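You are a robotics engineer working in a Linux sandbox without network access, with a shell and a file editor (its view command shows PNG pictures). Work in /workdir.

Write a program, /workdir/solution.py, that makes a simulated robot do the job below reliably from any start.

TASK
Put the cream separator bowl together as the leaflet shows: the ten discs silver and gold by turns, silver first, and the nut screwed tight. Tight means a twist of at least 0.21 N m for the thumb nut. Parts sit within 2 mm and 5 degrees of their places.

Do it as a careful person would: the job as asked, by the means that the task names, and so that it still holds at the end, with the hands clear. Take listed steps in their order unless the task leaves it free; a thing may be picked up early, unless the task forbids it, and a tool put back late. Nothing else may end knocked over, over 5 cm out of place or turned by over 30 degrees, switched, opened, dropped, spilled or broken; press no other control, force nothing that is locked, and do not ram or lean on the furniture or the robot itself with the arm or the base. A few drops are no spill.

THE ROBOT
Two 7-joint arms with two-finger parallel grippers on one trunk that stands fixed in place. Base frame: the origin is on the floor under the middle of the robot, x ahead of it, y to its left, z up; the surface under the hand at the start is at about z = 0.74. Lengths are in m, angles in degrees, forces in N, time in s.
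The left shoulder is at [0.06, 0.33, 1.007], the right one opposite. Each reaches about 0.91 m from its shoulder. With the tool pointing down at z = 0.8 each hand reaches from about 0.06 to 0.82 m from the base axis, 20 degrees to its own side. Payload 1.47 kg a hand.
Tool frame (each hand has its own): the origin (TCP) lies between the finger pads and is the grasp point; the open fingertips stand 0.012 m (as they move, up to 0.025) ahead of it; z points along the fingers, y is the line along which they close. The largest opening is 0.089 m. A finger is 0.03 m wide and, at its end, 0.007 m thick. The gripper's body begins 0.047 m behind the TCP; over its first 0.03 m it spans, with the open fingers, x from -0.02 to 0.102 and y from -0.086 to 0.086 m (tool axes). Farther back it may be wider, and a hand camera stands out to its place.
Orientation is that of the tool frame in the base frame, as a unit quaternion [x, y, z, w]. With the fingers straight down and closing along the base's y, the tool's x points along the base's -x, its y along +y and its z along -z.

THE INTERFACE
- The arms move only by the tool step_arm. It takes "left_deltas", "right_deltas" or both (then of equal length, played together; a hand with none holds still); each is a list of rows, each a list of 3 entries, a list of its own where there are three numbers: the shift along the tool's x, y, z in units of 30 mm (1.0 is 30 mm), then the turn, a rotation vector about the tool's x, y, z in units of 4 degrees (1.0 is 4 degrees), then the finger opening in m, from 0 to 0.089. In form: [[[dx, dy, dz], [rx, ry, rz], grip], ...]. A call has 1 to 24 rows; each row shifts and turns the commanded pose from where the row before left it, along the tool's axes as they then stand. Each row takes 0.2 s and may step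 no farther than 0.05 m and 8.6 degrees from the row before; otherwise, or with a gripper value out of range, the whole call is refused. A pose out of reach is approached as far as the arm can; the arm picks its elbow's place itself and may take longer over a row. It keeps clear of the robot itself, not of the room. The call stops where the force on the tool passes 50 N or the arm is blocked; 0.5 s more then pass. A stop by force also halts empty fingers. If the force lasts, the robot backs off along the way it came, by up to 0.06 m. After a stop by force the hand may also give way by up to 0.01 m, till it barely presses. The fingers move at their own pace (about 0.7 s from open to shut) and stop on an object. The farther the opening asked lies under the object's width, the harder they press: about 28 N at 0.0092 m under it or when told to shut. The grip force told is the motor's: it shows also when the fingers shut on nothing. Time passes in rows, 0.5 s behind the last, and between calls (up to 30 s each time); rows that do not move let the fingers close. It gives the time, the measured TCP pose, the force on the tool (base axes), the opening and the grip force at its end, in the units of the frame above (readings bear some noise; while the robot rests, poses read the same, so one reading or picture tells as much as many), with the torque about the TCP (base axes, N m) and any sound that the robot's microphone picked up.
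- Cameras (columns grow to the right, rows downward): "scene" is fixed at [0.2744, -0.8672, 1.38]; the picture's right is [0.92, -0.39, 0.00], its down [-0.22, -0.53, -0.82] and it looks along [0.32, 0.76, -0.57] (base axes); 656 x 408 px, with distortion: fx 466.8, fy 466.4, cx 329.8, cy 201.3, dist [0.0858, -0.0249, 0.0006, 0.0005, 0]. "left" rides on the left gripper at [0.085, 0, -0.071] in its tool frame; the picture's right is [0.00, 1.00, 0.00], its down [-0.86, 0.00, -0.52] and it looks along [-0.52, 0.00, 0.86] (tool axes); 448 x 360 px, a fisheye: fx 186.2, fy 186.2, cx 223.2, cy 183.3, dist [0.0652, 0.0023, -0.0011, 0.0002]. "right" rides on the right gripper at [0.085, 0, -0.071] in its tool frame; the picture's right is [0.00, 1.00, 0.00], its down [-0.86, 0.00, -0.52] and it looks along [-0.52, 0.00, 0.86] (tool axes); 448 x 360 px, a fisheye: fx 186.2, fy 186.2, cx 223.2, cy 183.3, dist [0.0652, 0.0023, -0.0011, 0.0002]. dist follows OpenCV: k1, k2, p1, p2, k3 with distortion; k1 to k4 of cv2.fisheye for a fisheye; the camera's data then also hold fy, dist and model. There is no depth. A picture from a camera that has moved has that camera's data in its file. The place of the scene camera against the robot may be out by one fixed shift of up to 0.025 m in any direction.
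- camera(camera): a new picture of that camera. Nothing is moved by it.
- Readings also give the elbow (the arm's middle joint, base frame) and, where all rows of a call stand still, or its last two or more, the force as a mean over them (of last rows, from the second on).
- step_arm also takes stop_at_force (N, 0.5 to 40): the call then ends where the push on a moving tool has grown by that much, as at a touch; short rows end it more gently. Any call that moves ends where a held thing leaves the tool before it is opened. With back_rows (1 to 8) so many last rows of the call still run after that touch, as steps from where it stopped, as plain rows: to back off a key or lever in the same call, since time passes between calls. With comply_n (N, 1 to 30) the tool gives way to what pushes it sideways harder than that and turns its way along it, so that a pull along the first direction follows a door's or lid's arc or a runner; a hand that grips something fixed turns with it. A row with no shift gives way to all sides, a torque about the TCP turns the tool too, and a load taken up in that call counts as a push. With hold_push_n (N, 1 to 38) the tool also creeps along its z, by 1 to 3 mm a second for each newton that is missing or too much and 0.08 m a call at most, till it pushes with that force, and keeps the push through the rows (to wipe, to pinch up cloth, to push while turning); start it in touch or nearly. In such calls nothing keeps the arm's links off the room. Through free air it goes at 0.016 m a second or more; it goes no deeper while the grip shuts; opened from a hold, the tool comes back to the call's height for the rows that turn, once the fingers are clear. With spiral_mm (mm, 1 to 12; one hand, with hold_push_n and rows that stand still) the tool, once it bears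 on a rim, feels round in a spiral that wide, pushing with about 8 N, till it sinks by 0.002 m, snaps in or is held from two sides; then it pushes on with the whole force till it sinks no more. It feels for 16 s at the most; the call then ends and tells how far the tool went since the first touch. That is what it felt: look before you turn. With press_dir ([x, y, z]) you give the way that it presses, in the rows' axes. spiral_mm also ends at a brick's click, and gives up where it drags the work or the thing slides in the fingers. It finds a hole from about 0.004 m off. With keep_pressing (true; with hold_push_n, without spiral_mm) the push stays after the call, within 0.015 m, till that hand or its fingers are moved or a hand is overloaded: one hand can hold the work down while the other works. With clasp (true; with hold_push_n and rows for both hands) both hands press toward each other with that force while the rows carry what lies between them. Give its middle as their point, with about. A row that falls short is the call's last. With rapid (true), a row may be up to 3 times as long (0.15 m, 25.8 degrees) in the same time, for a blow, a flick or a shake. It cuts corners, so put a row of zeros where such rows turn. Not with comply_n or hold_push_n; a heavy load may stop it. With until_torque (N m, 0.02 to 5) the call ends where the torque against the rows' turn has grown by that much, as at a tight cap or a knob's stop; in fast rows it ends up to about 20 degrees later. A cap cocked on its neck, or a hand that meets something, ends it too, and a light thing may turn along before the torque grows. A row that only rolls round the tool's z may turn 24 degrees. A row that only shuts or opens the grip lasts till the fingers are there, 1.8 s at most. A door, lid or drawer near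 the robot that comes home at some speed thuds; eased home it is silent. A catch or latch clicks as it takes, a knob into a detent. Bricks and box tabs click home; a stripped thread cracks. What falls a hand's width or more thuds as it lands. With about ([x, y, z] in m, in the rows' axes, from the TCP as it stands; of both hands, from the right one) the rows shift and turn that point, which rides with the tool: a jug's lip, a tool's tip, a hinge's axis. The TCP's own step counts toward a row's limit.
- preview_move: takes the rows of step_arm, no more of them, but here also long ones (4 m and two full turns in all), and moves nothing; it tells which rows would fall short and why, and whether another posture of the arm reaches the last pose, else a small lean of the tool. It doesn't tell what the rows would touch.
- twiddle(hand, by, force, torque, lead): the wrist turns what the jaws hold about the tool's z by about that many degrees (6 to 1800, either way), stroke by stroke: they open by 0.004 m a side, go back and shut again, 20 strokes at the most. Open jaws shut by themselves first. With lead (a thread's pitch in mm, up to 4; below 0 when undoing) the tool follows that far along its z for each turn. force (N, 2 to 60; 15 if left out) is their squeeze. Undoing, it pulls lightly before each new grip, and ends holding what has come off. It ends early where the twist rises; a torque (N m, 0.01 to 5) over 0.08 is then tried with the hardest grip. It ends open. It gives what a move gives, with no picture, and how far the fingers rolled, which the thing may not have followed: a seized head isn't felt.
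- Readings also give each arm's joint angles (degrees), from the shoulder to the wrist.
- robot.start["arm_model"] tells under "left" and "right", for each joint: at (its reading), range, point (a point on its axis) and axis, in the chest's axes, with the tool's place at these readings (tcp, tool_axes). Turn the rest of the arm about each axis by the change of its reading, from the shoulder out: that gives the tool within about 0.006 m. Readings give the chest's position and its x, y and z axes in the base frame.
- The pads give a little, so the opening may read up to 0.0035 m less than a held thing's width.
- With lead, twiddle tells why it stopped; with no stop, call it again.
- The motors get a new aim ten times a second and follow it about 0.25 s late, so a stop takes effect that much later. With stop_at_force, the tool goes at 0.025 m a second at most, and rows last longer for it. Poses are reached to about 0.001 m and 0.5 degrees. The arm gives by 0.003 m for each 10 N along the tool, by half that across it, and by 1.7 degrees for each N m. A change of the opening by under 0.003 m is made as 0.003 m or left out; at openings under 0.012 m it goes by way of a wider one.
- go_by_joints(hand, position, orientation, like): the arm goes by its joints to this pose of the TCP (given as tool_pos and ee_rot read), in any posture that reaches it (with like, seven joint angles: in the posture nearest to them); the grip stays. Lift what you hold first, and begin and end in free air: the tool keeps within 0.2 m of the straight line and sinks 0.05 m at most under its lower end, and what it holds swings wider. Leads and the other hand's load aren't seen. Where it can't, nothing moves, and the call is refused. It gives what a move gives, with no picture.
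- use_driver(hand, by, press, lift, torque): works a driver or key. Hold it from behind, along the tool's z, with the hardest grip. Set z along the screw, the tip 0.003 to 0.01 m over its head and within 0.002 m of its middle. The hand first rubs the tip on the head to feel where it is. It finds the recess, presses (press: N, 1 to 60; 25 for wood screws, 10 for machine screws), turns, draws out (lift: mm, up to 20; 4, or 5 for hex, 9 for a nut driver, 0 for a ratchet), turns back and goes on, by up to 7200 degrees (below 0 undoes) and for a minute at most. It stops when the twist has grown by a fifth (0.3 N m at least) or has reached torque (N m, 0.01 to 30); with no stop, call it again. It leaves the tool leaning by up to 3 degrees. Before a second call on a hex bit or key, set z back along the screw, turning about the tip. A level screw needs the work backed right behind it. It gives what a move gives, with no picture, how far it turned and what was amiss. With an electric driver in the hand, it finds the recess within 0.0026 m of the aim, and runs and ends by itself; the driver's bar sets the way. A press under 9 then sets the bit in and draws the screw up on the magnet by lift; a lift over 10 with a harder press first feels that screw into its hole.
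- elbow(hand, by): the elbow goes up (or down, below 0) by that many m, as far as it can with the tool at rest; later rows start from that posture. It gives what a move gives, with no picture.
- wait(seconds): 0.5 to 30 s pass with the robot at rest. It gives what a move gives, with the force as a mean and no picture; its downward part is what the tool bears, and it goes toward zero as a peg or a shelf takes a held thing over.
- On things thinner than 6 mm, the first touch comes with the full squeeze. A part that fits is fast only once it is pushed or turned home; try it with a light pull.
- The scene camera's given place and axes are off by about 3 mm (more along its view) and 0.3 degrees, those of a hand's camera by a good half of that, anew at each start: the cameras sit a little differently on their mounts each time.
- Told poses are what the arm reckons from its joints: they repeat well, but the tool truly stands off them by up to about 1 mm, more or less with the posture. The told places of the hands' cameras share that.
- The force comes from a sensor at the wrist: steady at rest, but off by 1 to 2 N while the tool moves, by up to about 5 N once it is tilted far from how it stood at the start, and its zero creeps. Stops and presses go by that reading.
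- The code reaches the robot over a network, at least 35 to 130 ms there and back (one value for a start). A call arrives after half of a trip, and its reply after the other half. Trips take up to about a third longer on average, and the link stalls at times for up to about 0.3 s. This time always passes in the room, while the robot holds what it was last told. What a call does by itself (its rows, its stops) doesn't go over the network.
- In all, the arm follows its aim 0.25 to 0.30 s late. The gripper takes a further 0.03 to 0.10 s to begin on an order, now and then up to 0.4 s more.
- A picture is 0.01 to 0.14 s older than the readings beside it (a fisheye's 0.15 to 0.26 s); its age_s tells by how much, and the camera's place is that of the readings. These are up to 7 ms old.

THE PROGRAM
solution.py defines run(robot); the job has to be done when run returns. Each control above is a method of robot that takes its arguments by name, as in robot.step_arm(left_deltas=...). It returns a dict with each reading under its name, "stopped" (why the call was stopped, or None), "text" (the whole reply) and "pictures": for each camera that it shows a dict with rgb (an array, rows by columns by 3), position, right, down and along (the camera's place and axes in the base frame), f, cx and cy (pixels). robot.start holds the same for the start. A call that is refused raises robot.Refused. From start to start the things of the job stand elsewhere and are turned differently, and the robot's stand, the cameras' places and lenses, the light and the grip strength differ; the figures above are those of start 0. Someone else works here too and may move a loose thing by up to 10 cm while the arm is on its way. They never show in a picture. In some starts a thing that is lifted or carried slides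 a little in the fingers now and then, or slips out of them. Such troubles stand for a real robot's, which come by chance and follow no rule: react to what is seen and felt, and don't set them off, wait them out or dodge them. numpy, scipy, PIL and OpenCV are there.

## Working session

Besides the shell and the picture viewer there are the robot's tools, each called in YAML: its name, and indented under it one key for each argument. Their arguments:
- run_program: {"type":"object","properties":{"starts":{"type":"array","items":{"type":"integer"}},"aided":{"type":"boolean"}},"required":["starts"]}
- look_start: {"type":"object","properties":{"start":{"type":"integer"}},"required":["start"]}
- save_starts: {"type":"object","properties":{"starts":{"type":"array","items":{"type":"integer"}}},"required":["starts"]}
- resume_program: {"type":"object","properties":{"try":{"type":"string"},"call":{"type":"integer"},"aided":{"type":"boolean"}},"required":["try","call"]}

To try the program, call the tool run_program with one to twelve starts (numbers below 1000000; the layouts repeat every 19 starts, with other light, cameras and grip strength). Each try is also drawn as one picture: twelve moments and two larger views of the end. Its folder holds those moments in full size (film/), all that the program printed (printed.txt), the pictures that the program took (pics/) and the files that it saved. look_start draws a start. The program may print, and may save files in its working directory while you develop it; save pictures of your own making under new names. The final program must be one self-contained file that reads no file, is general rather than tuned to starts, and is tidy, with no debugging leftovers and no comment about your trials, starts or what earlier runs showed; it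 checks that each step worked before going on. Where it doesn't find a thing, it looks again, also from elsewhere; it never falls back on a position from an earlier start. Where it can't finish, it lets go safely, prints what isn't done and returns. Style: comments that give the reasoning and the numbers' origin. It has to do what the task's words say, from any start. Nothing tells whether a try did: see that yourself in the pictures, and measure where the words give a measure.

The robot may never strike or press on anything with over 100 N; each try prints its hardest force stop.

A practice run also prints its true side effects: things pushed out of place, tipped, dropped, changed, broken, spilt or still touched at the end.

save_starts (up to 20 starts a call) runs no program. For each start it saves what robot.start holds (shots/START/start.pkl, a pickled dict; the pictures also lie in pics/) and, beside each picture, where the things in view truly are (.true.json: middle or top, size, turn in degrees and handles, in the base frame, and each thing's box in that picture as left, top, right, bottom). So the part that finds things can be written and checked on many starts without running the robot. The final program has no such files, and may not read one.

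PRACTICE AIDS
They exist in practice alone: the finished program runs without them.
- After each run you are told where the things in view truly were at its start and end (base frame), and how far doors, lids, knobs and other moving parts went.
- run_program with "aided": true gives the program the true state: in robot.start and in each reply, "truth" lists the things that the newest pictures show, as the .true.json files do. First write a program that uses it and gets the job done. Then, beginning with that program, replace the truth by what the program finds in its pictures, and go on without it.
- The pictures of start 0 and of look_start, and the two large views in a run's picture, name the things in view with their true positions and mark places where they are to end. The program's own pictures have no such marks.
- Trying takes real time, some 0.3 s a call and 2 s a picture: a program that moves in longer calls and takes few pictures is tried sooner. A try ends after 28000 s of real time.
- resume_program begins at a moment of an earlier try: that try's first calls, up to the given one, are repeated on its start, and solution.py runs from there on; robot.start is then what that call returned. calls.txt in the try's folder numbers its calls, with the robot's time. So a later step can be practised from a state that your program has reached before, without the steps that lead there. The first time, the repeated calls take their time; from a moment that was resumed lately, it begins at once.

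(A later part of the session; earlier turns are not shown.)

```bash
cd /workdir && wc -l src/*.py dev/*.py && cat mk.sh && cat src/a_head.py src/b_vision.py
```

```text
    26 src/a_head.py
   358 src/b_vision.py
   160 src/c_arm.py
   119 src/d_table.py
   462 src/e_job.py
    18 dev/anom.py
    49 dev/cam.py
    36 dev/e1.py
    29 dev/e10.py
    17 dev/e11.py
    12 dev/e12.py
    18 dev/e13.py
    35 dev/e2.py
    29 dev/e3.py
    26 dev/e4.py
    17 dev/e5.py
    34 dev/e6.py
     7 dev/e7.py
     9 dev/e8.py
     6 dev/e9.py
    83 dev/fit0.py
    52 dev/hook.py
    50 dev/learn.py
    46 dev/lib0.py
    64 dev/lib1.py
     9 dev/m1.py
    15 dev/mont.py
    24 dev/t1.py
    13 dev/t2.py
    10 dev/t3.py
    19 dev/t4.py
     6 dev/t5.py
    12 dev/t6.py
    21 dev/t7.py
    46 dev/util.py
  1937 total
#!/bin/sh
cd /workdir; cat src/[a-e]_*.py $1 dev/hook.py > solution.py; python -m pyflakes solution.py 2>/dev/null; python -c "import ast;ast.parse(open('solution.py').read())"
"""Assemble a cream separator bowl: ring, carrier, ten discs, necked disc, hood, nut."""
import cv2
import numpy as np
from scipy import ndimage
from scipy.optimize import least_squares
from scipy.spatial.transform import Rotation

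MM = 0.001
TABLE = 0.74
UP = np.array([0.0, 0.0, 1.0])


def unit(v):
    return v / (np.linalg.norm(v, axis=-1, keepdims=True) + 1e-12)


def turn(axis, degrees):
    return Rotation.from_euler(axis, degrees, degrees=True).as_matrix()


def fingertip(opening):
    """How far the fingertips stand ahead of the TCP; they swing forward as they shut."""
    return MM * np.interp(opening / MM, [0, 18, 32, 45, 60, 75, 89],
                          [24.1, 25.2, 24.9, 23.6, 20.9, 17.2, 12.2])


class Shape:
    """A solid of revolution, as (radius, height) pairs in mm from the middle of its foot.

    section: its cross-section, which tells what it hides of itself.
    circles, walls: the rims and the straight flanks that show as edges.
    skin: circles on its surface, where its colour is read.
    """

    def __init__(self, section, circles, walls, skin):
        self.section, self.circles, self.walls, self.skin = section, circles, walls, skin
        self.radius, self.height = np.max(section, axis=0) * MM
        solid = np.zeros((1400, 500), np.uint8)                  # 0.1 mm cells
        cv2.fillPoly(solid, [np.round(np.array(section) * 10).astype(np.int32)], 1)
        # Shaved by 0.5 mm, so that a point on the surface isn't hidden by that surface.
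        self.solid = cv2.erode(solid, np.ones((11, 11), np.uint8), borderType=cv2.BORDER_REPLICATE)

    def in_sight(self, points, eye):
        ray = points[:, None] + unit(eye - points)[:, None] * np.arange(1, 120, 1.0)[:, None]
        r = (10 * np.hypot(ray[..., 0], ray[..., 1])).astype(int)
        z = (10 * ray[..., 2]).astype(int)
        inside = (r < 500) & (z >= 0) & (z < 1400)
        return ~(self.solid[z.clip(0, 1399), r.clip(0, 499)] * inside).any(axis=1)

    def edges(self, eye, spacing):
        """Points and directions of the edges seen from eye (in the shape's frame, m)."""
        eye = eye / MM
        bearing, away = np.arctan2(eye[1], eye[0]), np.hypot(eye[0], eye[1])
        points, along, ids = [], [], []
        for i, (r, z) in enumerate(self.circles):
            n = max(8, int(2 * np.pi * r / spacing))
            a = bearing + (np.arange(n) + 0.5) * 2 * np.pi / n
            points.append(np.c_[r * np.cos(a), r * np.sin(a), np.full(n, z)])
            along.append(np.c_[-np.sin(a), np.cos(a), np.zeros(n)])
            ids += [i] * n
        for i, ((r0, z0), (r1, z1)) in enumerate(self.walls):
            # A cone's outline lies where its surface runs along the line of sight.
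            cosine = (r0 + (r1 - r0) / (z1 - z0) * (eye[2] - z0)) / (away + 1e-9)
            if abs(cosine) < 1:
                n = max(1, int(np.hypot(r1 - r0, z1 - z0) / spacing))
                for a in bearing + np.arccos(cosine) * np.array([-1, 1]):
                    ends = np.array([[r * np.cos(a), r * np.sin(a), z] for r, z in ((r0, z0), (r1, z1))])
                    points.append(ends[0] + np.outer((np.arange(n) + 0.5) / n, ends[1] - ends[0]))
                    along.append(np.tile(unit(ends[1] - ends[0]), (n, 1)))
                    ids += [100 + i] * n
        points, along = np.vstack(points), np.vstack(along)
        seen = self.in_sight(points, eye)
        self.ids = np.array(ids)[seen]
        return points[seen] * MM, along[seen]

    def hull(self):
        """Points all over the shape, about 8 mm apart, to keep the hand away from."""
        corners = np.array(self.section, float)
        rims = [a + u * (b - a) for a, b in zip(corners, corners[1:])
                for u in np.arange(0, 1, 8 / np.linalg.norm(b - a))]
        return MM * np.array([(r * np.cos(a), r * np.sin(a), z) for r, z in rims
                              for a in np.arange(0, 2 * np.pi, 8 / max(r, 5))])

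    def surface(self, eye):
        a = np.arange(24) * np.pi / 12
        points = np.vstack([np.c_[r * np.cos(a), r * np.sin(a), np.full(24, z)] for r, z in self.skin])
        return points[self.in_sight(points, eye / MM)] * MM


# The sizes are the parts' own, measured from close pictures taken all round them.
DISC = Shape(section=[(30, 0), (30, 2), (17, 17), (11, 17), (11, 15), (16, 15), (28, 0)],
             circles=[(29.9, 1.2), (17, 17), (10.9, 17)],
             walls=[((30, 2), (17, 17))],
             skin=[(26.5, 6), (21.5, 12), (14, 17)])
NECKED = Shape(section=[(32, 0), (32, 2), (18, 17), (13.4, 17), (13.4, 33), (11, 33), (11, 15), (17, 15), (30, 0)],
               circles=[(31.9, 0.7), (13.4, 17), (13.6, 33), (10.8, 33)],
               walls=[((32, 2), (18, 17)), ((13.3, 17), (13.3, 33))],
               skin=[(28, 6.5), (22, 13), (13.4, 26)])
CARRIER = Shape(section=[(30, 0), (30, 2), (17, 17), (10.3, 17), (10.3, 53), (8.5, 59), (6.1, 59), (6.1, 0)],
                circles=[(30, 1.4), (16.8, 16.8), (6.1, 58.8)],
                walls=[((30, 2), (17, 17)), ((10.3, 17), (10.3, 53))],
                skin=[(26, 7), (21, 13), (10.3, 35)])
HOOD = Shape(section=[(39, 0), (39, 35), (18, 59), (18, 71), (6, 71), (6, 68), (15, 68), (15, 58), (37, 34), (37, 0)],
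             circles=[(39, 0), (39.2, 34.7), (18.2, 58.5), (18.5, 69.2), (6.3, 70.6)],
             walls=[((39, 0), (39, 35)), ((39, 35), (18, 59)), ((18.2, 59), (18.2, 70))],
             skin=[(34, 41), (25, 51), (12, 71)])
NUT = Shape(section=[(15.6, 0), (15.6, 14), (6, 14), (6, 0)],
            circles=[(15.6, 0), (15.6, 13.7), (5.9, 13.8)],
            walls=[((15.6, 0), (15.6, 14))],
            skin=[(13, 14), (9.5, 14)])
RING = Shape(section=[(39, 0), (39, 3), (33, 3), (33, 0)],
             circles=[(39.3, 1.6), (32.8, 1.4)],
             walls=[],
             skin=[(36, 3)])
BASE = Shape(section=[(44, 22.5), (44, 46), (41, 46), (41, 36), (31, 36), (31, 38), (5.5, 38), (5.5, 126.2),
                      (0, 126.2), (0, 22.5)],
             circles=[(44.2, 46.2), (30.8, 37.3), (4.9, 126.2)],
             walls=[((5.5, 45), (5.6, 125))],
             skin=[(25, 38), (15, 38)])


class Picture:
    """A hand camera's picture, with the camera's place corrected by its measured mount."""

    def __init__(self, shot, tool, opening, mount):
        self.rgb = np.asarray(shot["rgb"])
        self.focal = np.array([shot["f"], shot["fy"]])
        self.centre = np.array([shot["cx"], shot["cy"]])
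        self.dist = np.asarray(shot["dist"], float)
        self.tool = tool
        self.told_eye = np.asarray(shot["position"], float)
        self.told_axes = Rotation.from_matrix(np.c_[shot["right"], shot["down"], shot["along"]]).as_matrix()
        self.mount = mount
        self.remount()
        # Brightness and two colour differences: gold on wood differs in colour alone.
        r, g, b = np.moveaxis(cv2.GaussianBlur(self.rgb.astype(np.float32), (0, 0), 0.7), 2, 0)
        self.channels = np.dstack([(r + g + b) / 3, 1.2 * (r - g), 1.2 * (g - b)])
        self.free = self.free_of_hand(opening)
        # Edge direction as a double angle, saturating at a step of about a tenth of the local
        # brightness: sun patches and shade then count alike, and grain counts for nothing.
        gx = cv2.Sobel(self.channels, -1, 1, 0, scale=1 / 8)
        gy = cv2.Sobel(self.channels, -1, 0, 1, scale=1 / 8)
        xx, xy, yy = ((a * b).sum(axis=2) for a, b in ((gx, gx), (gx, gy), (gy, gy)))
        floor = 1.0 + 0.035 * cv2.GaussianBlur(self.channels[..., 0], (0, 0), 3)
        scale = self.free / (xx + yy + floor ** 2)
        self.grain = np.dstack([(xx - yy) * scale, 2 * xy * scale, self.free]).astype(np.float32)

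    def remount(self):
        self.eye = self.told_eye + self.told_axes @ self.mount[:3]
        self.axes = self.told_axes @ Rotation.from_rotvec(self.mount[3:]).as_matrix()

    def project(self, points):
        x, y, z = np.moveaxis((points - self.eye) @ self.axes, -1, 0)
        r = np.hypot(x, y) + 1e-12
        t = np.arctan2(r, z)
        t2, k = t * t, self.dist
        stretch = t * (1 + t2 * (k[0] + t2 * (k[1] + t2 * (k[2] + t2 * k[3])))) / r
        return np.stack([x * stretch, y * stretch], axis=-1) * self.focal + self.centre

    def free_of_hand(self, opening):
        """1 where the picture shows the room: inside the lens circle, and not the own hand."""
        free = np.zeros(self.rgb.shape[:2], np.uint8)
        cv2.circle(free, tuple(int(c) for c in self.centre), int(1.16 * self.focal[0]), 1, -1)
        half, tip = opening / 2, fingertip(opening)
        pad = [(x, half + y, tip - z) for x in (-0.016, 0.016)
               for y, z in ((-0.001, 0), (0.008, 0), (-0.001, 0.047), (0.013, 0.018), (0.016, 0.045))]
        link = [(x, y, z) for x in (-0.016, 0.016)
                for y, z in ((half + 0.002, tip - 0.04), (half + 0.022, tip - 0.036), (half / 2, -0.047), (0.075, -0.047))]
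        for piece in (np.array(piece) * [1, side, 1] for piece in (pad, link) for side in (-1, 1)):
            outline = cv2.convexHull(self.project(self.tool[0] + piece @ self.tool[1].T).astype(np.int32))
            cv2.fillConvexPoly(free, outline, 0)
        free[int(self.centre[1] + 0.58 * self.focal[1]):] = 0            # the gripper's body
        return cv2.erode(free, np.ones((3, 3), np.uint8), borderValue=0).astype(np.float32)

    @staticmethod
    def read(image, pixels):
        flat = pixels.reshape(-1, 2).astype(np.float32)
        rows = -(-len(flat) // 1000)                              # remap takes 32767 rows at most
        values = cv2.remap(image, np.resize(flat, (rows, 1000, 2)), None, cv2.INTER_LINEAR)
        return values.reshape((rows * 1000,) + image.shape[2:])[:len(flat)].reshape(pixels.shape[:-1] + image.shape[2:])

    def agreement(self, points, along):
        """Per edge point: how well the picture has an edge that runs this way (-1 to 1), and
        whether the point is in view."""
        pixels = self.project(points)
        tx, ty = np.moveaxis(unit(self.project(points + along * MM) - pixels), -1, 0)
        grain = self.read(self.grain, pixels)
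        return grain[..., 0] * (ty * ty - tx * tx) - grain[..., 1] * 2 * tx * ty, grain[..., 2]

    def scores(self, shape, places, axes):
        """For each place of the shape: the share of its edges that is found, and the weight of
        that evidence, which falls with distance and with what is out of view."""
        score, weight = np.zeros(len(places)), np.zeros(len(places))
        eyes = (self.eye - places) @ axes
        distance = np.linalg.norm(eyes, axis=1)
        bearing = np.arctan2(eyes[:, 1], eyes[:, 0])
        steep = np.round(np.degrees(np.arcsin(eyes[:, 2] / distance)) / 6) * 6
        useful = (self.read(self.free, self.project(places)) > 0) | (len(places) < 500)
        useful &= self.eye[2] - places[:, 2] > 0.5 * distance
        for angle in np.unique(steep[useful]):
            # The outline changes little within 6 degrees of steepness; the bearing only turns it.
            group = np.flatnonzero(useful & (steep == angle))
            eye = np.median(distance[group]) * turn("y", -angle)[:, 0]
            points, along = shape.edges(eye, spacing=6)
            spin = axes @ Rotation.from_rotvec(np.outer(bearing[group], UP)).as_matrix()
            spin = spin.transpose(0, 2, 1)
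            found, seen = self.agreement(places[group, None] + points @ spin, along @ spin)
            score[group] = found.sum(axis=1) / (seen.sum(axis=1) + 1e-6)
            weight[group] = seen.mean(axis=1) ** 3 / distance[group] ** 2
        return score, weight


def search(shape, pictures, z, low, high, step, axes=np.eye(3), count=12):
    """The best places for a shape with its foot at height z, as (score, place), best first."""
    x, y = np.meshgrid(np.arange(low[0], high[0], step), np.arange(low[1], high[1], step), indexing="ij")
    places = np.c_[x.ravel(), y.ravel(), np.full(x.size, z)]
    total, weights = np.zeros(x.size), np.full(x.size, 1.5)   # a far, partial glimpse proves little
    for picture in pictures:
        score, weight = picture.scores(shape, places, axes)
        total += score * weight
        weights += weight
    score = (total / weights).reshape(x.shape)
    peaks = np.flatnonzero(score == ndimage.maximum_filter(score, int(0.03 / step) | 1))
    peaks = peaks[np.argsort(-score.ravel()[peaks])][:count]
    return [(score.ravel()[i], places[i]) for i in peaks]


def colour(shape, pictures, place, axes=np.eye(3)):
    """Log brightness, redness and yellowness of a shape's skin, against the table in the same
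    picture; that takes out each camera's exposure and colour cast."""
    readings, weights = [], []
    for picture in pictures:
        pixels = picture.project(place + shape.surface((picture.eye - place) @ axes) @ axes.T)
        pixels = pixels[picture.read(picture.free, pixels) > 0.99]
        if len(pixels) > 8:
            readings.append(np.median(tone(picture.read(picture.rgb, pixels)), axis=0) - picture.table_tone)
            weights.append(len(pixels) / np.sum((picture.eye - place) ** 2) ** 2)
    return np.average(readings, axis=0, weights=weights) if readings else np.zeros(3)


def tone(rgb):
    r, g, b = np.moveaxis(np.log(rgb + 10.0), -1, 0)
    return np.stack([(r + g + b) / 3, r - g, g - b], axis=-1)


def nearest_edges(picture, pixels, normals, reach):
    """Along each normal: the offset (px) of the strongest edge nearby, and its strength."""
    steps = np.arange(-reach - 1, reach + 1.01, 0.25)
    line = pixels[:, None] + normals[:, None] * steps[:, None]
    aside = (normals[:, ::-1] * [-1, 1])[:, None]
    profile = sum(picture.read(picture.channels, line + k * aside) for k in (-1, 0, 1)) / 3
    slope = np.linalg.norm(profile[:, 4:] - profile[:, :-4], axis=2)
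    before, here, after = slope[:, :-2], slope[:, 1:-1], slope[:, 2:]
    steps = steps[3:-3]
    merit = here * (here >= after) * (here > before) * np.exp(-0.5 * (steps / reach) ** 2)
    best = np.arange(len(pixels)), merit.argmax(axis=1)
    bend = np.minimum(before[best] - 2 * here[best] + after[best], -1e-6)
    offset = steps[best[1]] + 0.25 * np.clip(0.5 * (before[best] - after[best]) / bend, -1, 1)
    return offset, here[best] * (merit[best] > 0)


def fit(shape, pictures, place, axes=np.eye(3), slack=(5, 5, 0, 0), mount=None, reaches=(3, 2, 1.5, 1.5)):
    """Pull a shape onto its edges. Gives its place, its axes and the share of edges found.

    slack tells how far x, y, z (mm) and the tilt (degrees) may be off; 0 holds one fixed.
    With mount, that array is fitted too, within the stated errors of a hand camera.
    """
    spread = np.r_[np.array(slack[:3]) * MM, np.radians([slack[3]] * 2),
                   [0.0] * 6 if mount is None else [2 * MM] * 3 + [np.radians(0.15)] * 3]
    loose = np.flatnonzero(spread)
    x = np.zeros(11)                                              # in units of spread
    if mount is not None:
        x[5:] = mount / spread[5:]

    def pose(x):
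        change = x * spread
        if mount is not None:
            mount[:] = change[5:]
            for picture in pictures:
                picture.remount()
        return place + change[:3], axes @ Rotation.from_rotvec([change[3], change[4], 0]).as_matrix()

    def misfit(x):
        at, turned = pose(x)
        return np.concatenate([((picture.project(at + points @ turned.T) - pixels) * normals).sum(axis=1)
                               for picture, points, pixels, normals, _ in matches])

    for reach in reaches:
        at, turned = pose(x)
        matches = []
        for picture in pictures:
            points, along = shape.edges((picture.eye - at) @ turned, spacing=1.5)
            pixels = picture.project(at + points @ turned.T)
            seen = picture.read(picture.free, pixels) > 0.99
            if seen.any():
                points, along, pixels = points[seen], along[seen], pixels[seen]
                normals = unit(picture.project(at + (points + along * MM) @ turned.T) - pixels)[:, ::-1] * [-1, 1]
                offset, strength = nearest_edges(picture, pixels, normals, reach)
                matches.append((picture, points, pixels + normals * offset[:, None], normals,
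                                np.clip(strength / 15, 0, 1) ** 2))
        if not matches:
            return at, turned, 0.0
        strength = np.concatenate([match[4] for match in matches])
        for _ in range(3):
            # Gauss-Newton with Cauchy weights. Neighbouring points share their errors, so each
            # counts as if it were 1 px off, though it is found to about a third of that.
            error = misfit(x)
            slopes = np.stack([(misfit(x + 1e-3 * np.eye(11)[i]) - error) / 1e-3 for i in loose], axis=1)
            weighted = slopes.T * (strength / (1 + (error / (0.4 * reach)) ** 2))
            x[loose] -= np.linalg.solve(weighted @ slopes + np.eye(len(loose)), weighted @ error + x[loose])
    at, turned = pose(x)
    return at, turned, likeness(shape, pictures, at, turned)


def likeness(shape, pictures, place, axes):
    found = seen = 0.0
    for picture in pictures:
        points, along = shape.edges((picture.eye - place) @ axes, spacing=2)
        agree, free = picture.agreement(place + points @ axes.T, along @ axes.T)
        found, seen = found + agree.sum(), seen + free.sum()
    return found / (seen + 5)


class Mosaic:
    """The pictures laid together on level planes; things show sharp on the plane they lie in."""
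    LOW, CELL, SIZE = np.array([0.15, -0.8]), 0.002, (500, 800)

    def __init__(self, pictures):
        self.pictures, self.planes = pictures, {}

    def plane(self, z):
        """Log brightness, which marks paper and pale wood; not a number where nothing was seen."""
        if z not in self.planes:
            points = np.dstack([self.LOW + self.CELL * np.moveaxis(np.indices(self.SIZE), 0, 2), np.full(self.SIZE, z)])
            total = weights = 0
            for picture in self.pictures:
                pixels = picture.project(points)
                weight = picture.read(picture.free, pixels) / np.sum((points - picture.eye) ** 2, axis=2) ** 4
                total = total + weight * (np.log(picture.read(picture.channels, pixels)[..., 0] + 10) - picture.table_tone[0])
                weights = weights + weight
            self.planes[z] = (total / np.where(weights > 0, weights, np.nan)).astype(np.float32)
        return self.planes[z]

    def contrast(self, border, poses):
        """For each pose (x, y, yaw): how much of a border is brighter inside than outside."""
        cos, sin = np.cos(np.radians(poses[:, 2])), np.sin(np.radians(poses[:, 2]))
        total = np.zeros(len(poses))
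        for inner, outer, height in border:
            inside, outside = (Picture.read(self.plane(TABLE + height), (np.c_[
                poses[:, 1] + sin * x + cos * y, poses[:, 0] + cos * x - sin * y] - self.LOW[::-1]) / self.CELL)
                for x, y in (inner, outer))
            total += np.nan_to_num(np.tanh((inside - outside) / 0.2))
        return total / len(border)

    def find(self, border, low, high, step):
        """The best pose (x, y, yaw) between low and high, coarsely and then finely, and its score."""
        step = np.array(step)
        for _ in range(2):
            poses = np.stack(np.meshgrid(*map(np.arange, low, high + step / 2, step)), axis=-1).reshape(-1, 3)
            score = self.contrast(border, poses)
            best = poses[score.argmax()]
            low, high, step = best - 2 * step, best + 2 * step, step / 4
        # The best score is a plateau as wide as the gap between the samples: take its middle.
        return poses[score > score.max() - 0.03].mean(axis=0), score.max()


def border(corners, heights, gap, count):
    """Pairs of points inside and outside a chain of straight edges, whose inside is on the left."""
    pairs = []
    for a, b, za, zb in zip(np.array(corners), np.array(corners[1:]), heights, heights[1:]):
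        left = gap * unit(b - a)[::-1] * [-1, 1]
        for u in (np.arange(count) + 0.5) / count:
            pairs.append((a + u * (b - a) + left, a + u * (b - a) - left, round(za + u * (zb - za), 2)))
    return pairs


# The leaflet is an A3 sheet that leans back by 27 degrees; its pose is that of its foot's middle,
# x pointing away from the robot. Only its lower part stands against the darker table.
LEAFLET = border([(0.046, 0.21), (0, 0.21), (0, 0), (0, -0.21), (0.046, -0.21)], [0.09, 0, 0, 0, 0.09], 0.006, 6)
BOARD = border([(0.121, 0.077), (-0.121, 0.077), (-0.121, -0.077), (0.121, -0.077), (0.121, 0.077)], [0.01] * 5, 0.004, 8)
RAILS = (border([(0.04, 0.02), (-0.04, 0.02)], [0.016] * 2, 0.003, 12)
         + border([(-0.04, -0.02), (0.04, -0.02)], [0.016] * 2, 0.003, 12))
```

```bash
cd /workdir && cat src/c_arm.py src/d_table.py
```

```text
DOWN = np.diag([-1.0, 1.0, -1.0])


def attitude(yaw, lean=0.0):
    """Tool axes: fingers down and closing level; lean tips them toward the camera's side."""
    return turn("z", yaw) @ turn("y", lean) @ DOWN


def hand_boxes(opening):
    """The hand as boxes (low corner, high corner) in the tool frame, from its side views."""
    half, tip = opening / 2, fingertip(opening)
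    finger = np.array([[(-0.016, half, tip - 0.014), (0.016, half + 0.008, tip)],
                       [(-0.016, half, tip - 0.055), (0.016, half + 0.015, tip - 0.012)],
                       [(-0.016, half, -0.047), (0.016, half + 0.032, tip - 0.046)],
                       [(-0.016, 0.03, -0.085), (0.016, half * 0.8 + 0.054, -0.036)]])
    other = np.sort(finger * [1, -1, 1], axis=1)
    return np.vstack([finger, other, [[(-0.024, -0.054, -0.19), (0.03, 0.054, -0.047)],     # body
                                      [(-0.06, -0.02, -0.19), (0.0, 0.02, -0.075)],         # box on its back
                                      [(0.03, -0.017, -0.13), (0.112, 0.017, -0.055)]]])    # camera


def clearances(at, axes, opening, obstacles):
    """For each of the hand's boxes, the distance to the nearest obstacle point or to the table."""
    boxes = hand_boxes(opening)
    middles, halves = boxes.mean(axis=1), (boxes[:, 1] - boxes[:, 0]) / 2
    room = at[2] + middles @ axes[2] - halves @ np.abs(axes[2]) - TABLE
    room[[0, 4]] = 1.0                                            # fingertips may go down to the table
    near = (obstacles[np.linalg.norm(obstacles - at, axis=1) < 0.22] - at) @ axes
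    if len(near):
        out = np.abs(near[:, None] - middles) - halves
        gaps = np.linalg.norm(out.clip(0), axis=2) + out.max(axis=2).clip(None, 0)
        room = np.minimum(room, gaps.min(axis=0))
    return room


class Arm:
    """One arm, moved by poses. step_arm's rows are relative, so the commanded pose is tracked."""

    def __init__(self, robot, side):
        self.robot, self.side = robot, side
        self.sign = 1 if side == "left" else -1
        self.shoulder = np.array([0.06, 0.33 * self.sign, 1.007])
        self.mount = np.zeros(6)                                  # the camera's error: shift, turn
        self.table_tone = np.zeros(3)
        self.read(robot.start)
        self.aim_here()
        self.grip = 0.089

    def read(self, reply):
        self.at, quaternion, self.force, self.torque, self.opening, self.joints = (
            np.array(reply[f"{self.side}_{name}"], float)
            for name in ("tool_pos", "ee_rot", "ft_force", "ft_torque", "width", "joint angles"))
        self.axes = Rotation.from_quat(quaternion).as_matrix()
        self.stopped = reply["stopped"]
        return reply

    def aim_here(self):
        self.aim, self.aim_axes = self.at, self.axes

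    def bearing(self, at):
        return np.degrees(np.arctan2(at[1] - self.shoulder[1], at[0] - self.shoulder[0]))

    def yaw(self, at, axes):
        """The hand's turn about the vertical, counted so that the last joint, whose stops lie
        either side of the arm's own bearing, never has to pass them."""
        _, _, z, w = Rotation.from_matrix(axes @ DOWN).as_quat()
        return self.bearing(at) + (np.degrees(2 * np.arctan2(z, w)) - self.bearing(at)) % 360

    def reaches(self, at, axes):
        """The arm's model puts the wrist 0.247 m behind the TCP and 0.076 m off the tool's axis,
        and 0.649 m from the shoulder at full stretch; 0.02 m of that is kept in hand."""
        back = (self.shoulder - at) @ axes + [0, 0, 0.247]
        stretch = np.hypot(back[2], np.hypot(back[0], back[1]) - 0.076)
        return 0.2 < stretch < 0.629 and 35 <= self.yaw(at, axes) - self.bearing(at) <= 325

    def path(self, start, end, shares):
        """Poses at these shares of the way from one pose to another."""
        yaw0, yaw1 = self.yaw(*start), self.yaw(*end)
        tilt = turn("z", -yaw0) @ start[1]
        change = Rotation.from_matrix(turn("z", -yaw1) @ end[1] @ tilt.T).as_rotvec()
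        return [(start[0] + u * (end[0] - start[0]),
                 turn("z", yaw0 + u * (yaw1 - yaw0)) @ Rotation.from_rotvec(u * change).as_matrix() @ tilt)
                for u in shares]

    def move(self, at, axes=None, grip=None, pace=0.04, touch=None, rest=0):
        """Go straight to a pose, at most pace m a row, easing in and out; with touch, only until
        so many newtons are felt. Tells whether the pose was reached."""
        at = np.asarray(at, float)
        axes = self.aim_axes if axes is None else axes
        self.grip = self.grip if grip is None else float(np.clip(grip, 0, 0.089))
        swing = abs(self.yaw(at, axes) - self.yaw(self.aim, self.aim_axes))
        swing += np.degrees(np.arccos(np.clip(axes[:, 2] @ self.aim_axes[:, 2], -1, 1)))
        count = max(np.linalg.norm(at - self.aim) / pace, swing / 8, 1e-6)
        if touch:
            shares = np.linspace(0, 1, int(np.ceil(count)) + 1)[1:]
        else:
            u = np.linspace(0, 1, int(np.ceil(1.5 * count)) + 1)[1:]
            shares = u * u * (3 - 2 * u)
        rows = []
        for to, to_axes in self.path((self.aim, self.aim_axes), (at, axes), shares):
            rows.append([((to - self.aim) @ self.aim_axes / 0.03).tolist(),
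                         (Rotation.from_matrix(self.aim_axes.T @ to_axes).as_rotvec(degrees=True) / 4).tolist(),
                         self.grip])
            self.aim, self.aim_axes = to, to_axes
        rows += [[[0, 0, 0], [0, 0, 0], self.grip]] * rest
        for first in range(0, len(rows), 24):
            self.play(rows[first:first + 24], **({"stop_at_force": touch} if touch else {}))
            if self.stopped:
                break
        for _ in range(4):
            astray = Rotation.from_matrix(self.axes.T @ self.aim_axes).magnitude() > np.radians(2)
            if self.stopped:
                break
            if not astray and np.linalg.norm(self.at - self.aim) < 0.004:
                return True
            dbg("   lag", self.side, (self.at - self.aim) * 1000, np.degrees(Rotation.from_matrix(self.axes.T @ self.aim_axes).magnitude()), self.joints)
            self.play([[[0, 0, 0], [0, 0, 0], self.grip]] * 2)    # the arm lags where it swings its elbow round
        self.aim_here()
        return False

    def feel_in(self):
        """Feel round for the hole under the held part, and push it down as far as it goes."""
        self.play([[[0, 0, 0], [0, 0, 0], self.grip]] * 4, hold_push_n=8, spiral_mm=4, press_dir=(-UP @ self.axes).tolist())
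        self.aim_here()

    def play(self, rows, **options):
        return self.read(self.robot.step_arm(**{f"{self.side}_deltas": rows}, **options))

    def shift(self, by, **options):
        return self.move(self.aim + by, **options)

    def jaws(self, grip):
        return self.move(self.aim, grip=grip)

    def settle(self, target, point=np.zeros(3)):
        """Bring a point that rides with the tool to the target; the joints stick by some 0.5 mm."""
        for _ in range(5):
            error = target - (self.at + self.axes @ point)
            if np.hypot(error[0], error[1]) < 0.3 * MM and abs(error[2]) < 0.7 * MM:
                break
            self.shift(error * (0.6 if np.linalg.norm(error) < 2 * MM else 0.9))

    def unwind(self, at, yaw):
        """Go by the joints to a pose in free air, elbow up and every joint far from its stops."""
        roll = ((yaw - self.bearing(at)) % 360 - 180) * self.sign
        self.read(self.robot.go_by_joints(hand=self.side, position=list(at), like=[0, 0, 0, 100, 0, 80, roll],
                                          orientation=Rotation.from_matrix(attitude(yaw)).as_quat().tolist()))
        self.aim_here()
        if np.linalg.norm(self.at - at) < 0.003:
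            self.aim, self.aim_axes = np.array(at, float), attitude(yaw)

    def look(self):
        """A picture is up to 0.26 s old and the arm 0.3 s late, so the hand first holds still."""
        self.play([[[0, 0, 0], [0, 0, 0], self.grip]])
        shot = self.robot.camera(camera=self.side)["pictures"][self.side]
        picture = Picture(shot, (self.at, self.axes), self.opening, self.mount)
        picture.table_tone = self.table_tone
        return picture


class Kind:
    """A kind of part. Heights are in mm above its foot; rests and seat in mm above the table.

    hue: "grey", "gold" or "red". rests: the heights at which its foot may be found.
    hold: the height at which the pads take it, width: what they span there, below: how far the
    fingertips reach under that. hole: the height at which the spindle's tip has to find its way in.
    """

    def __init__(self, name, shape, hue, rests, hold, width, below, hole, seat):
        self.name, self.shape, self.hue = name, shape, hue
        self.rests = [TABLE + z * MM for z in rests]
        self.hold, self.width, self.below, self.hole = hold * MM, width * MM, below * MM, hole * MM
        self.seat = TABLE + seat * MM
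        self.hull = shape.hull()


RUBBER_RING = Kind("rubber ring", RING, "red", (16, 0), hold=1.5, width=6, below=4.5, hole=0, seat=36)
DISC_CARRIER = Kind("disc carrier", CARRIER, "grey", (0,), hold=44, width=20.6, below=9, hole=17, seat=38)
SILVER_DISC = Kind("silver disc", DISC, "grey", (23, 0), hold=1, width=60, below=7, hole=15, seat=41)
GOLD_DISC = Kind("gold disc", DISC, "gold", (23, 0), hold=1, width=60, below=7, hole=15, seat=41)
NECKED_DISC = Kind("necked disc", NECKED, "red", (21, 0), hold=27, width=26.8, below=7, hole=15, seat=69)
BOWL_HOOD = Kind("bowl hood", HOOD, "grey", (0,), hold=66, width=36.6, below=5, hole=68, seat=39)
THUMB_NUT = Kind("thumb nut", NUT, "gold", (0,), hold=9, width=31.2, below=5.5, hole=0, seat=110)
LEAFLET_ORDER = [RUBBER_RING, DISC_CARRIER] + [SILVER_DISC, GOLD_DISC] * 5 + [NECKED_DISC, BOWL_HOOD, THUMB_NUT]
DISC_PITCH = 3 * MM
SPINDLE_TIP = TABLE + BASE.height


def hue(shape, pictures, place, axes=np.eye(3)):
    """Against the table, gold reads about 0.65 yellower, red 0.45 to 0.75 redder, steel 0.1 less of both."""
    _, red, yellow = colour(shape, pictures, place, axes)
    return "red" if red > 0.25 and red > yellow else "gold" if yellow > 0.25 else "grey"


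class Thing:
    """A part, where it was last seen."""

    def __init__(self, kind, place, axes, likeness):
        self.kind, self.place, self.axes, self.likeness = kind, place, axes, likeness

    def point(self, height):
        return self.place + self.axes[:, 2] * height

    def hull(self):
        return self.place + self.kind.hull @ self.axes.T


def slab(pose, xs, ys, z):
    """A grid of points in the frame (x, y, yaw) on the table; z may depend on x."""
    x, y = (grid.ravel() for grid in np.meshgrid(xs, ys))
    return np.c_[x, y, z(x) if callable(z) else np.full(x.size, z)] @ turn("z", pose[2]).T + [pose[0], pose[1], TABLE]


class Table:
    """What is known of the table: the base, the loose parts and what else is in the way."""

    def __init__(self):
        self.base = self.leaflet = None
        self.things, self.built = [], []
        self.fittings = np.zeros((0, 3))

    def obstacles(self, but=None):
        return np.vstack([self.fittings] + [thing.hull() for thing in self.things + self.built if thing is not but])

    def find_landmarks(self, pictures):
        score, place = search(BASE, pictures, TABLE, (0.3, -0.35), (0.8, 0.35), 0.004)[0]
        leaflet, sureness = Mosaic(pictures).find(LEAFLET, (0.5, -0.45, -40), (1.0, 0.45, 40), (0.008, 0.008, 2))
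        dbg("landmarks", score, place, leaflet, sureness)
        if score > 0.27 and sureness > 0.7:                       # true ones give 0.45 and 1, clutter half that
            self.base, self.leaflet = place, leaflet
        return self.base is not None

    def take_stock(self, pictures, wanted):
        """Find the wanted parts, and the boards, the ring's rest and the leaflet around them."""
        mosaic = Mosaic(pictures)
        leaflet, sureness = mosaic.find(LEAFLET, self.leaflet - [0.12, 0.12, 20], self.leaflet + [0.12, 0.12, 20],
                                        (0.008, 0.008, 2))
        if sureness > 0.7:
            self.leaflet = leaflet
        sightings = []
        for shape in dict.fromkeys(kind.shape for kind in wanted):
            kinds = {kind.hue: kind for kind in wanted if kind.shape is shape}
            for z in next(iter(kinds.values())).rests:
                for score, place in search(shape, pictures, z, (0.2, -0.68), (0.95, 0.62), 0.005, count=20):
                    if score > 0.3 and np.linalg.norm(place[:2] - self.base[:2]) > 0.03:
                        near = sorted(pictures, key=lambda picture: np.linalg.norm(picture.eye - place))[:4]
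                        place, axes, likeness = fit(shape, near, place, slack=(5, 5, 4, 0))
                        kind = kinds.get(hue(shape, near, place))
                        if kind and likeness > 0.42:
                            sightings.append(Thing(kind, place, axes, likeness))
        # One part can pass for another of its colour, though less well: the best match explains a spot.
        self.things = []
        for thing in sorted(sightings, key=lambda thing: -thing.likeness):
            alike = sum(other.kind is thing.kind for other in self.things)
            if alike < wanted.count(thing.kind) and all(
                    np.linalg.norm(other.place[:2] - thing.place[:2]) > 0.03 for other in self.things):
                self.things.append(thing)
                dbg("  stock", thing.kind.name, thing.place, thing.likeness)
        self.fittings = np.vstack(list(self.find_fittings(mosaic)))

    def find_fittings(self, mosaic):
        yield self.base + BASE.hull()
        yield slab((*self.base[:2], 0), np.linspace(-0.048, 0.048, 11), np.linspace(-0.068, 0.068, 15), 0.0225)
        # The sheet rises 0.265 m over 0.136 m, and its prop comes down again 0.193 m behind its foot.
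        yield slab(self.leaflet, np.arange(0, 0.194, 0.005), np.linspace(-0.21, 0.21, 36),
                   lambda x: np.interp(x, [0, 0.136, 0.193], [0, 0.265, 0]))
        for left in (True, False):
            pegged = [thing.place[:2] for thing in self.things if thing.place[2] > TABLE + 0.018
                      and thing.kind is not RUBBER_RING and (thing.kind is not GOLD_DISC) == left]
            if pegged:
                middle = np.mean(pegged, axis=0)
                spare = 0.04 if len(pegged) > 3 else 0.1
                board, _ = mosaic.find(BOARD, (*(middle - spare), 0), (*(middle + spare), 180), (0.006, 0.006, 3))
                dbg("  board", board, _)
                yield slab(board, np.linspace(-0.121, 0.121, 25), np.linspace(-0.077, 0.077, 16), 0.012)
                for z in (0.02, 0.033, 0.046):
                    yield slab(board, [-0.092, -0.08, -0.006, 0.006, 0.08, 0.092], [-0.048, -0.036, 0.036, 0.048], z)
```

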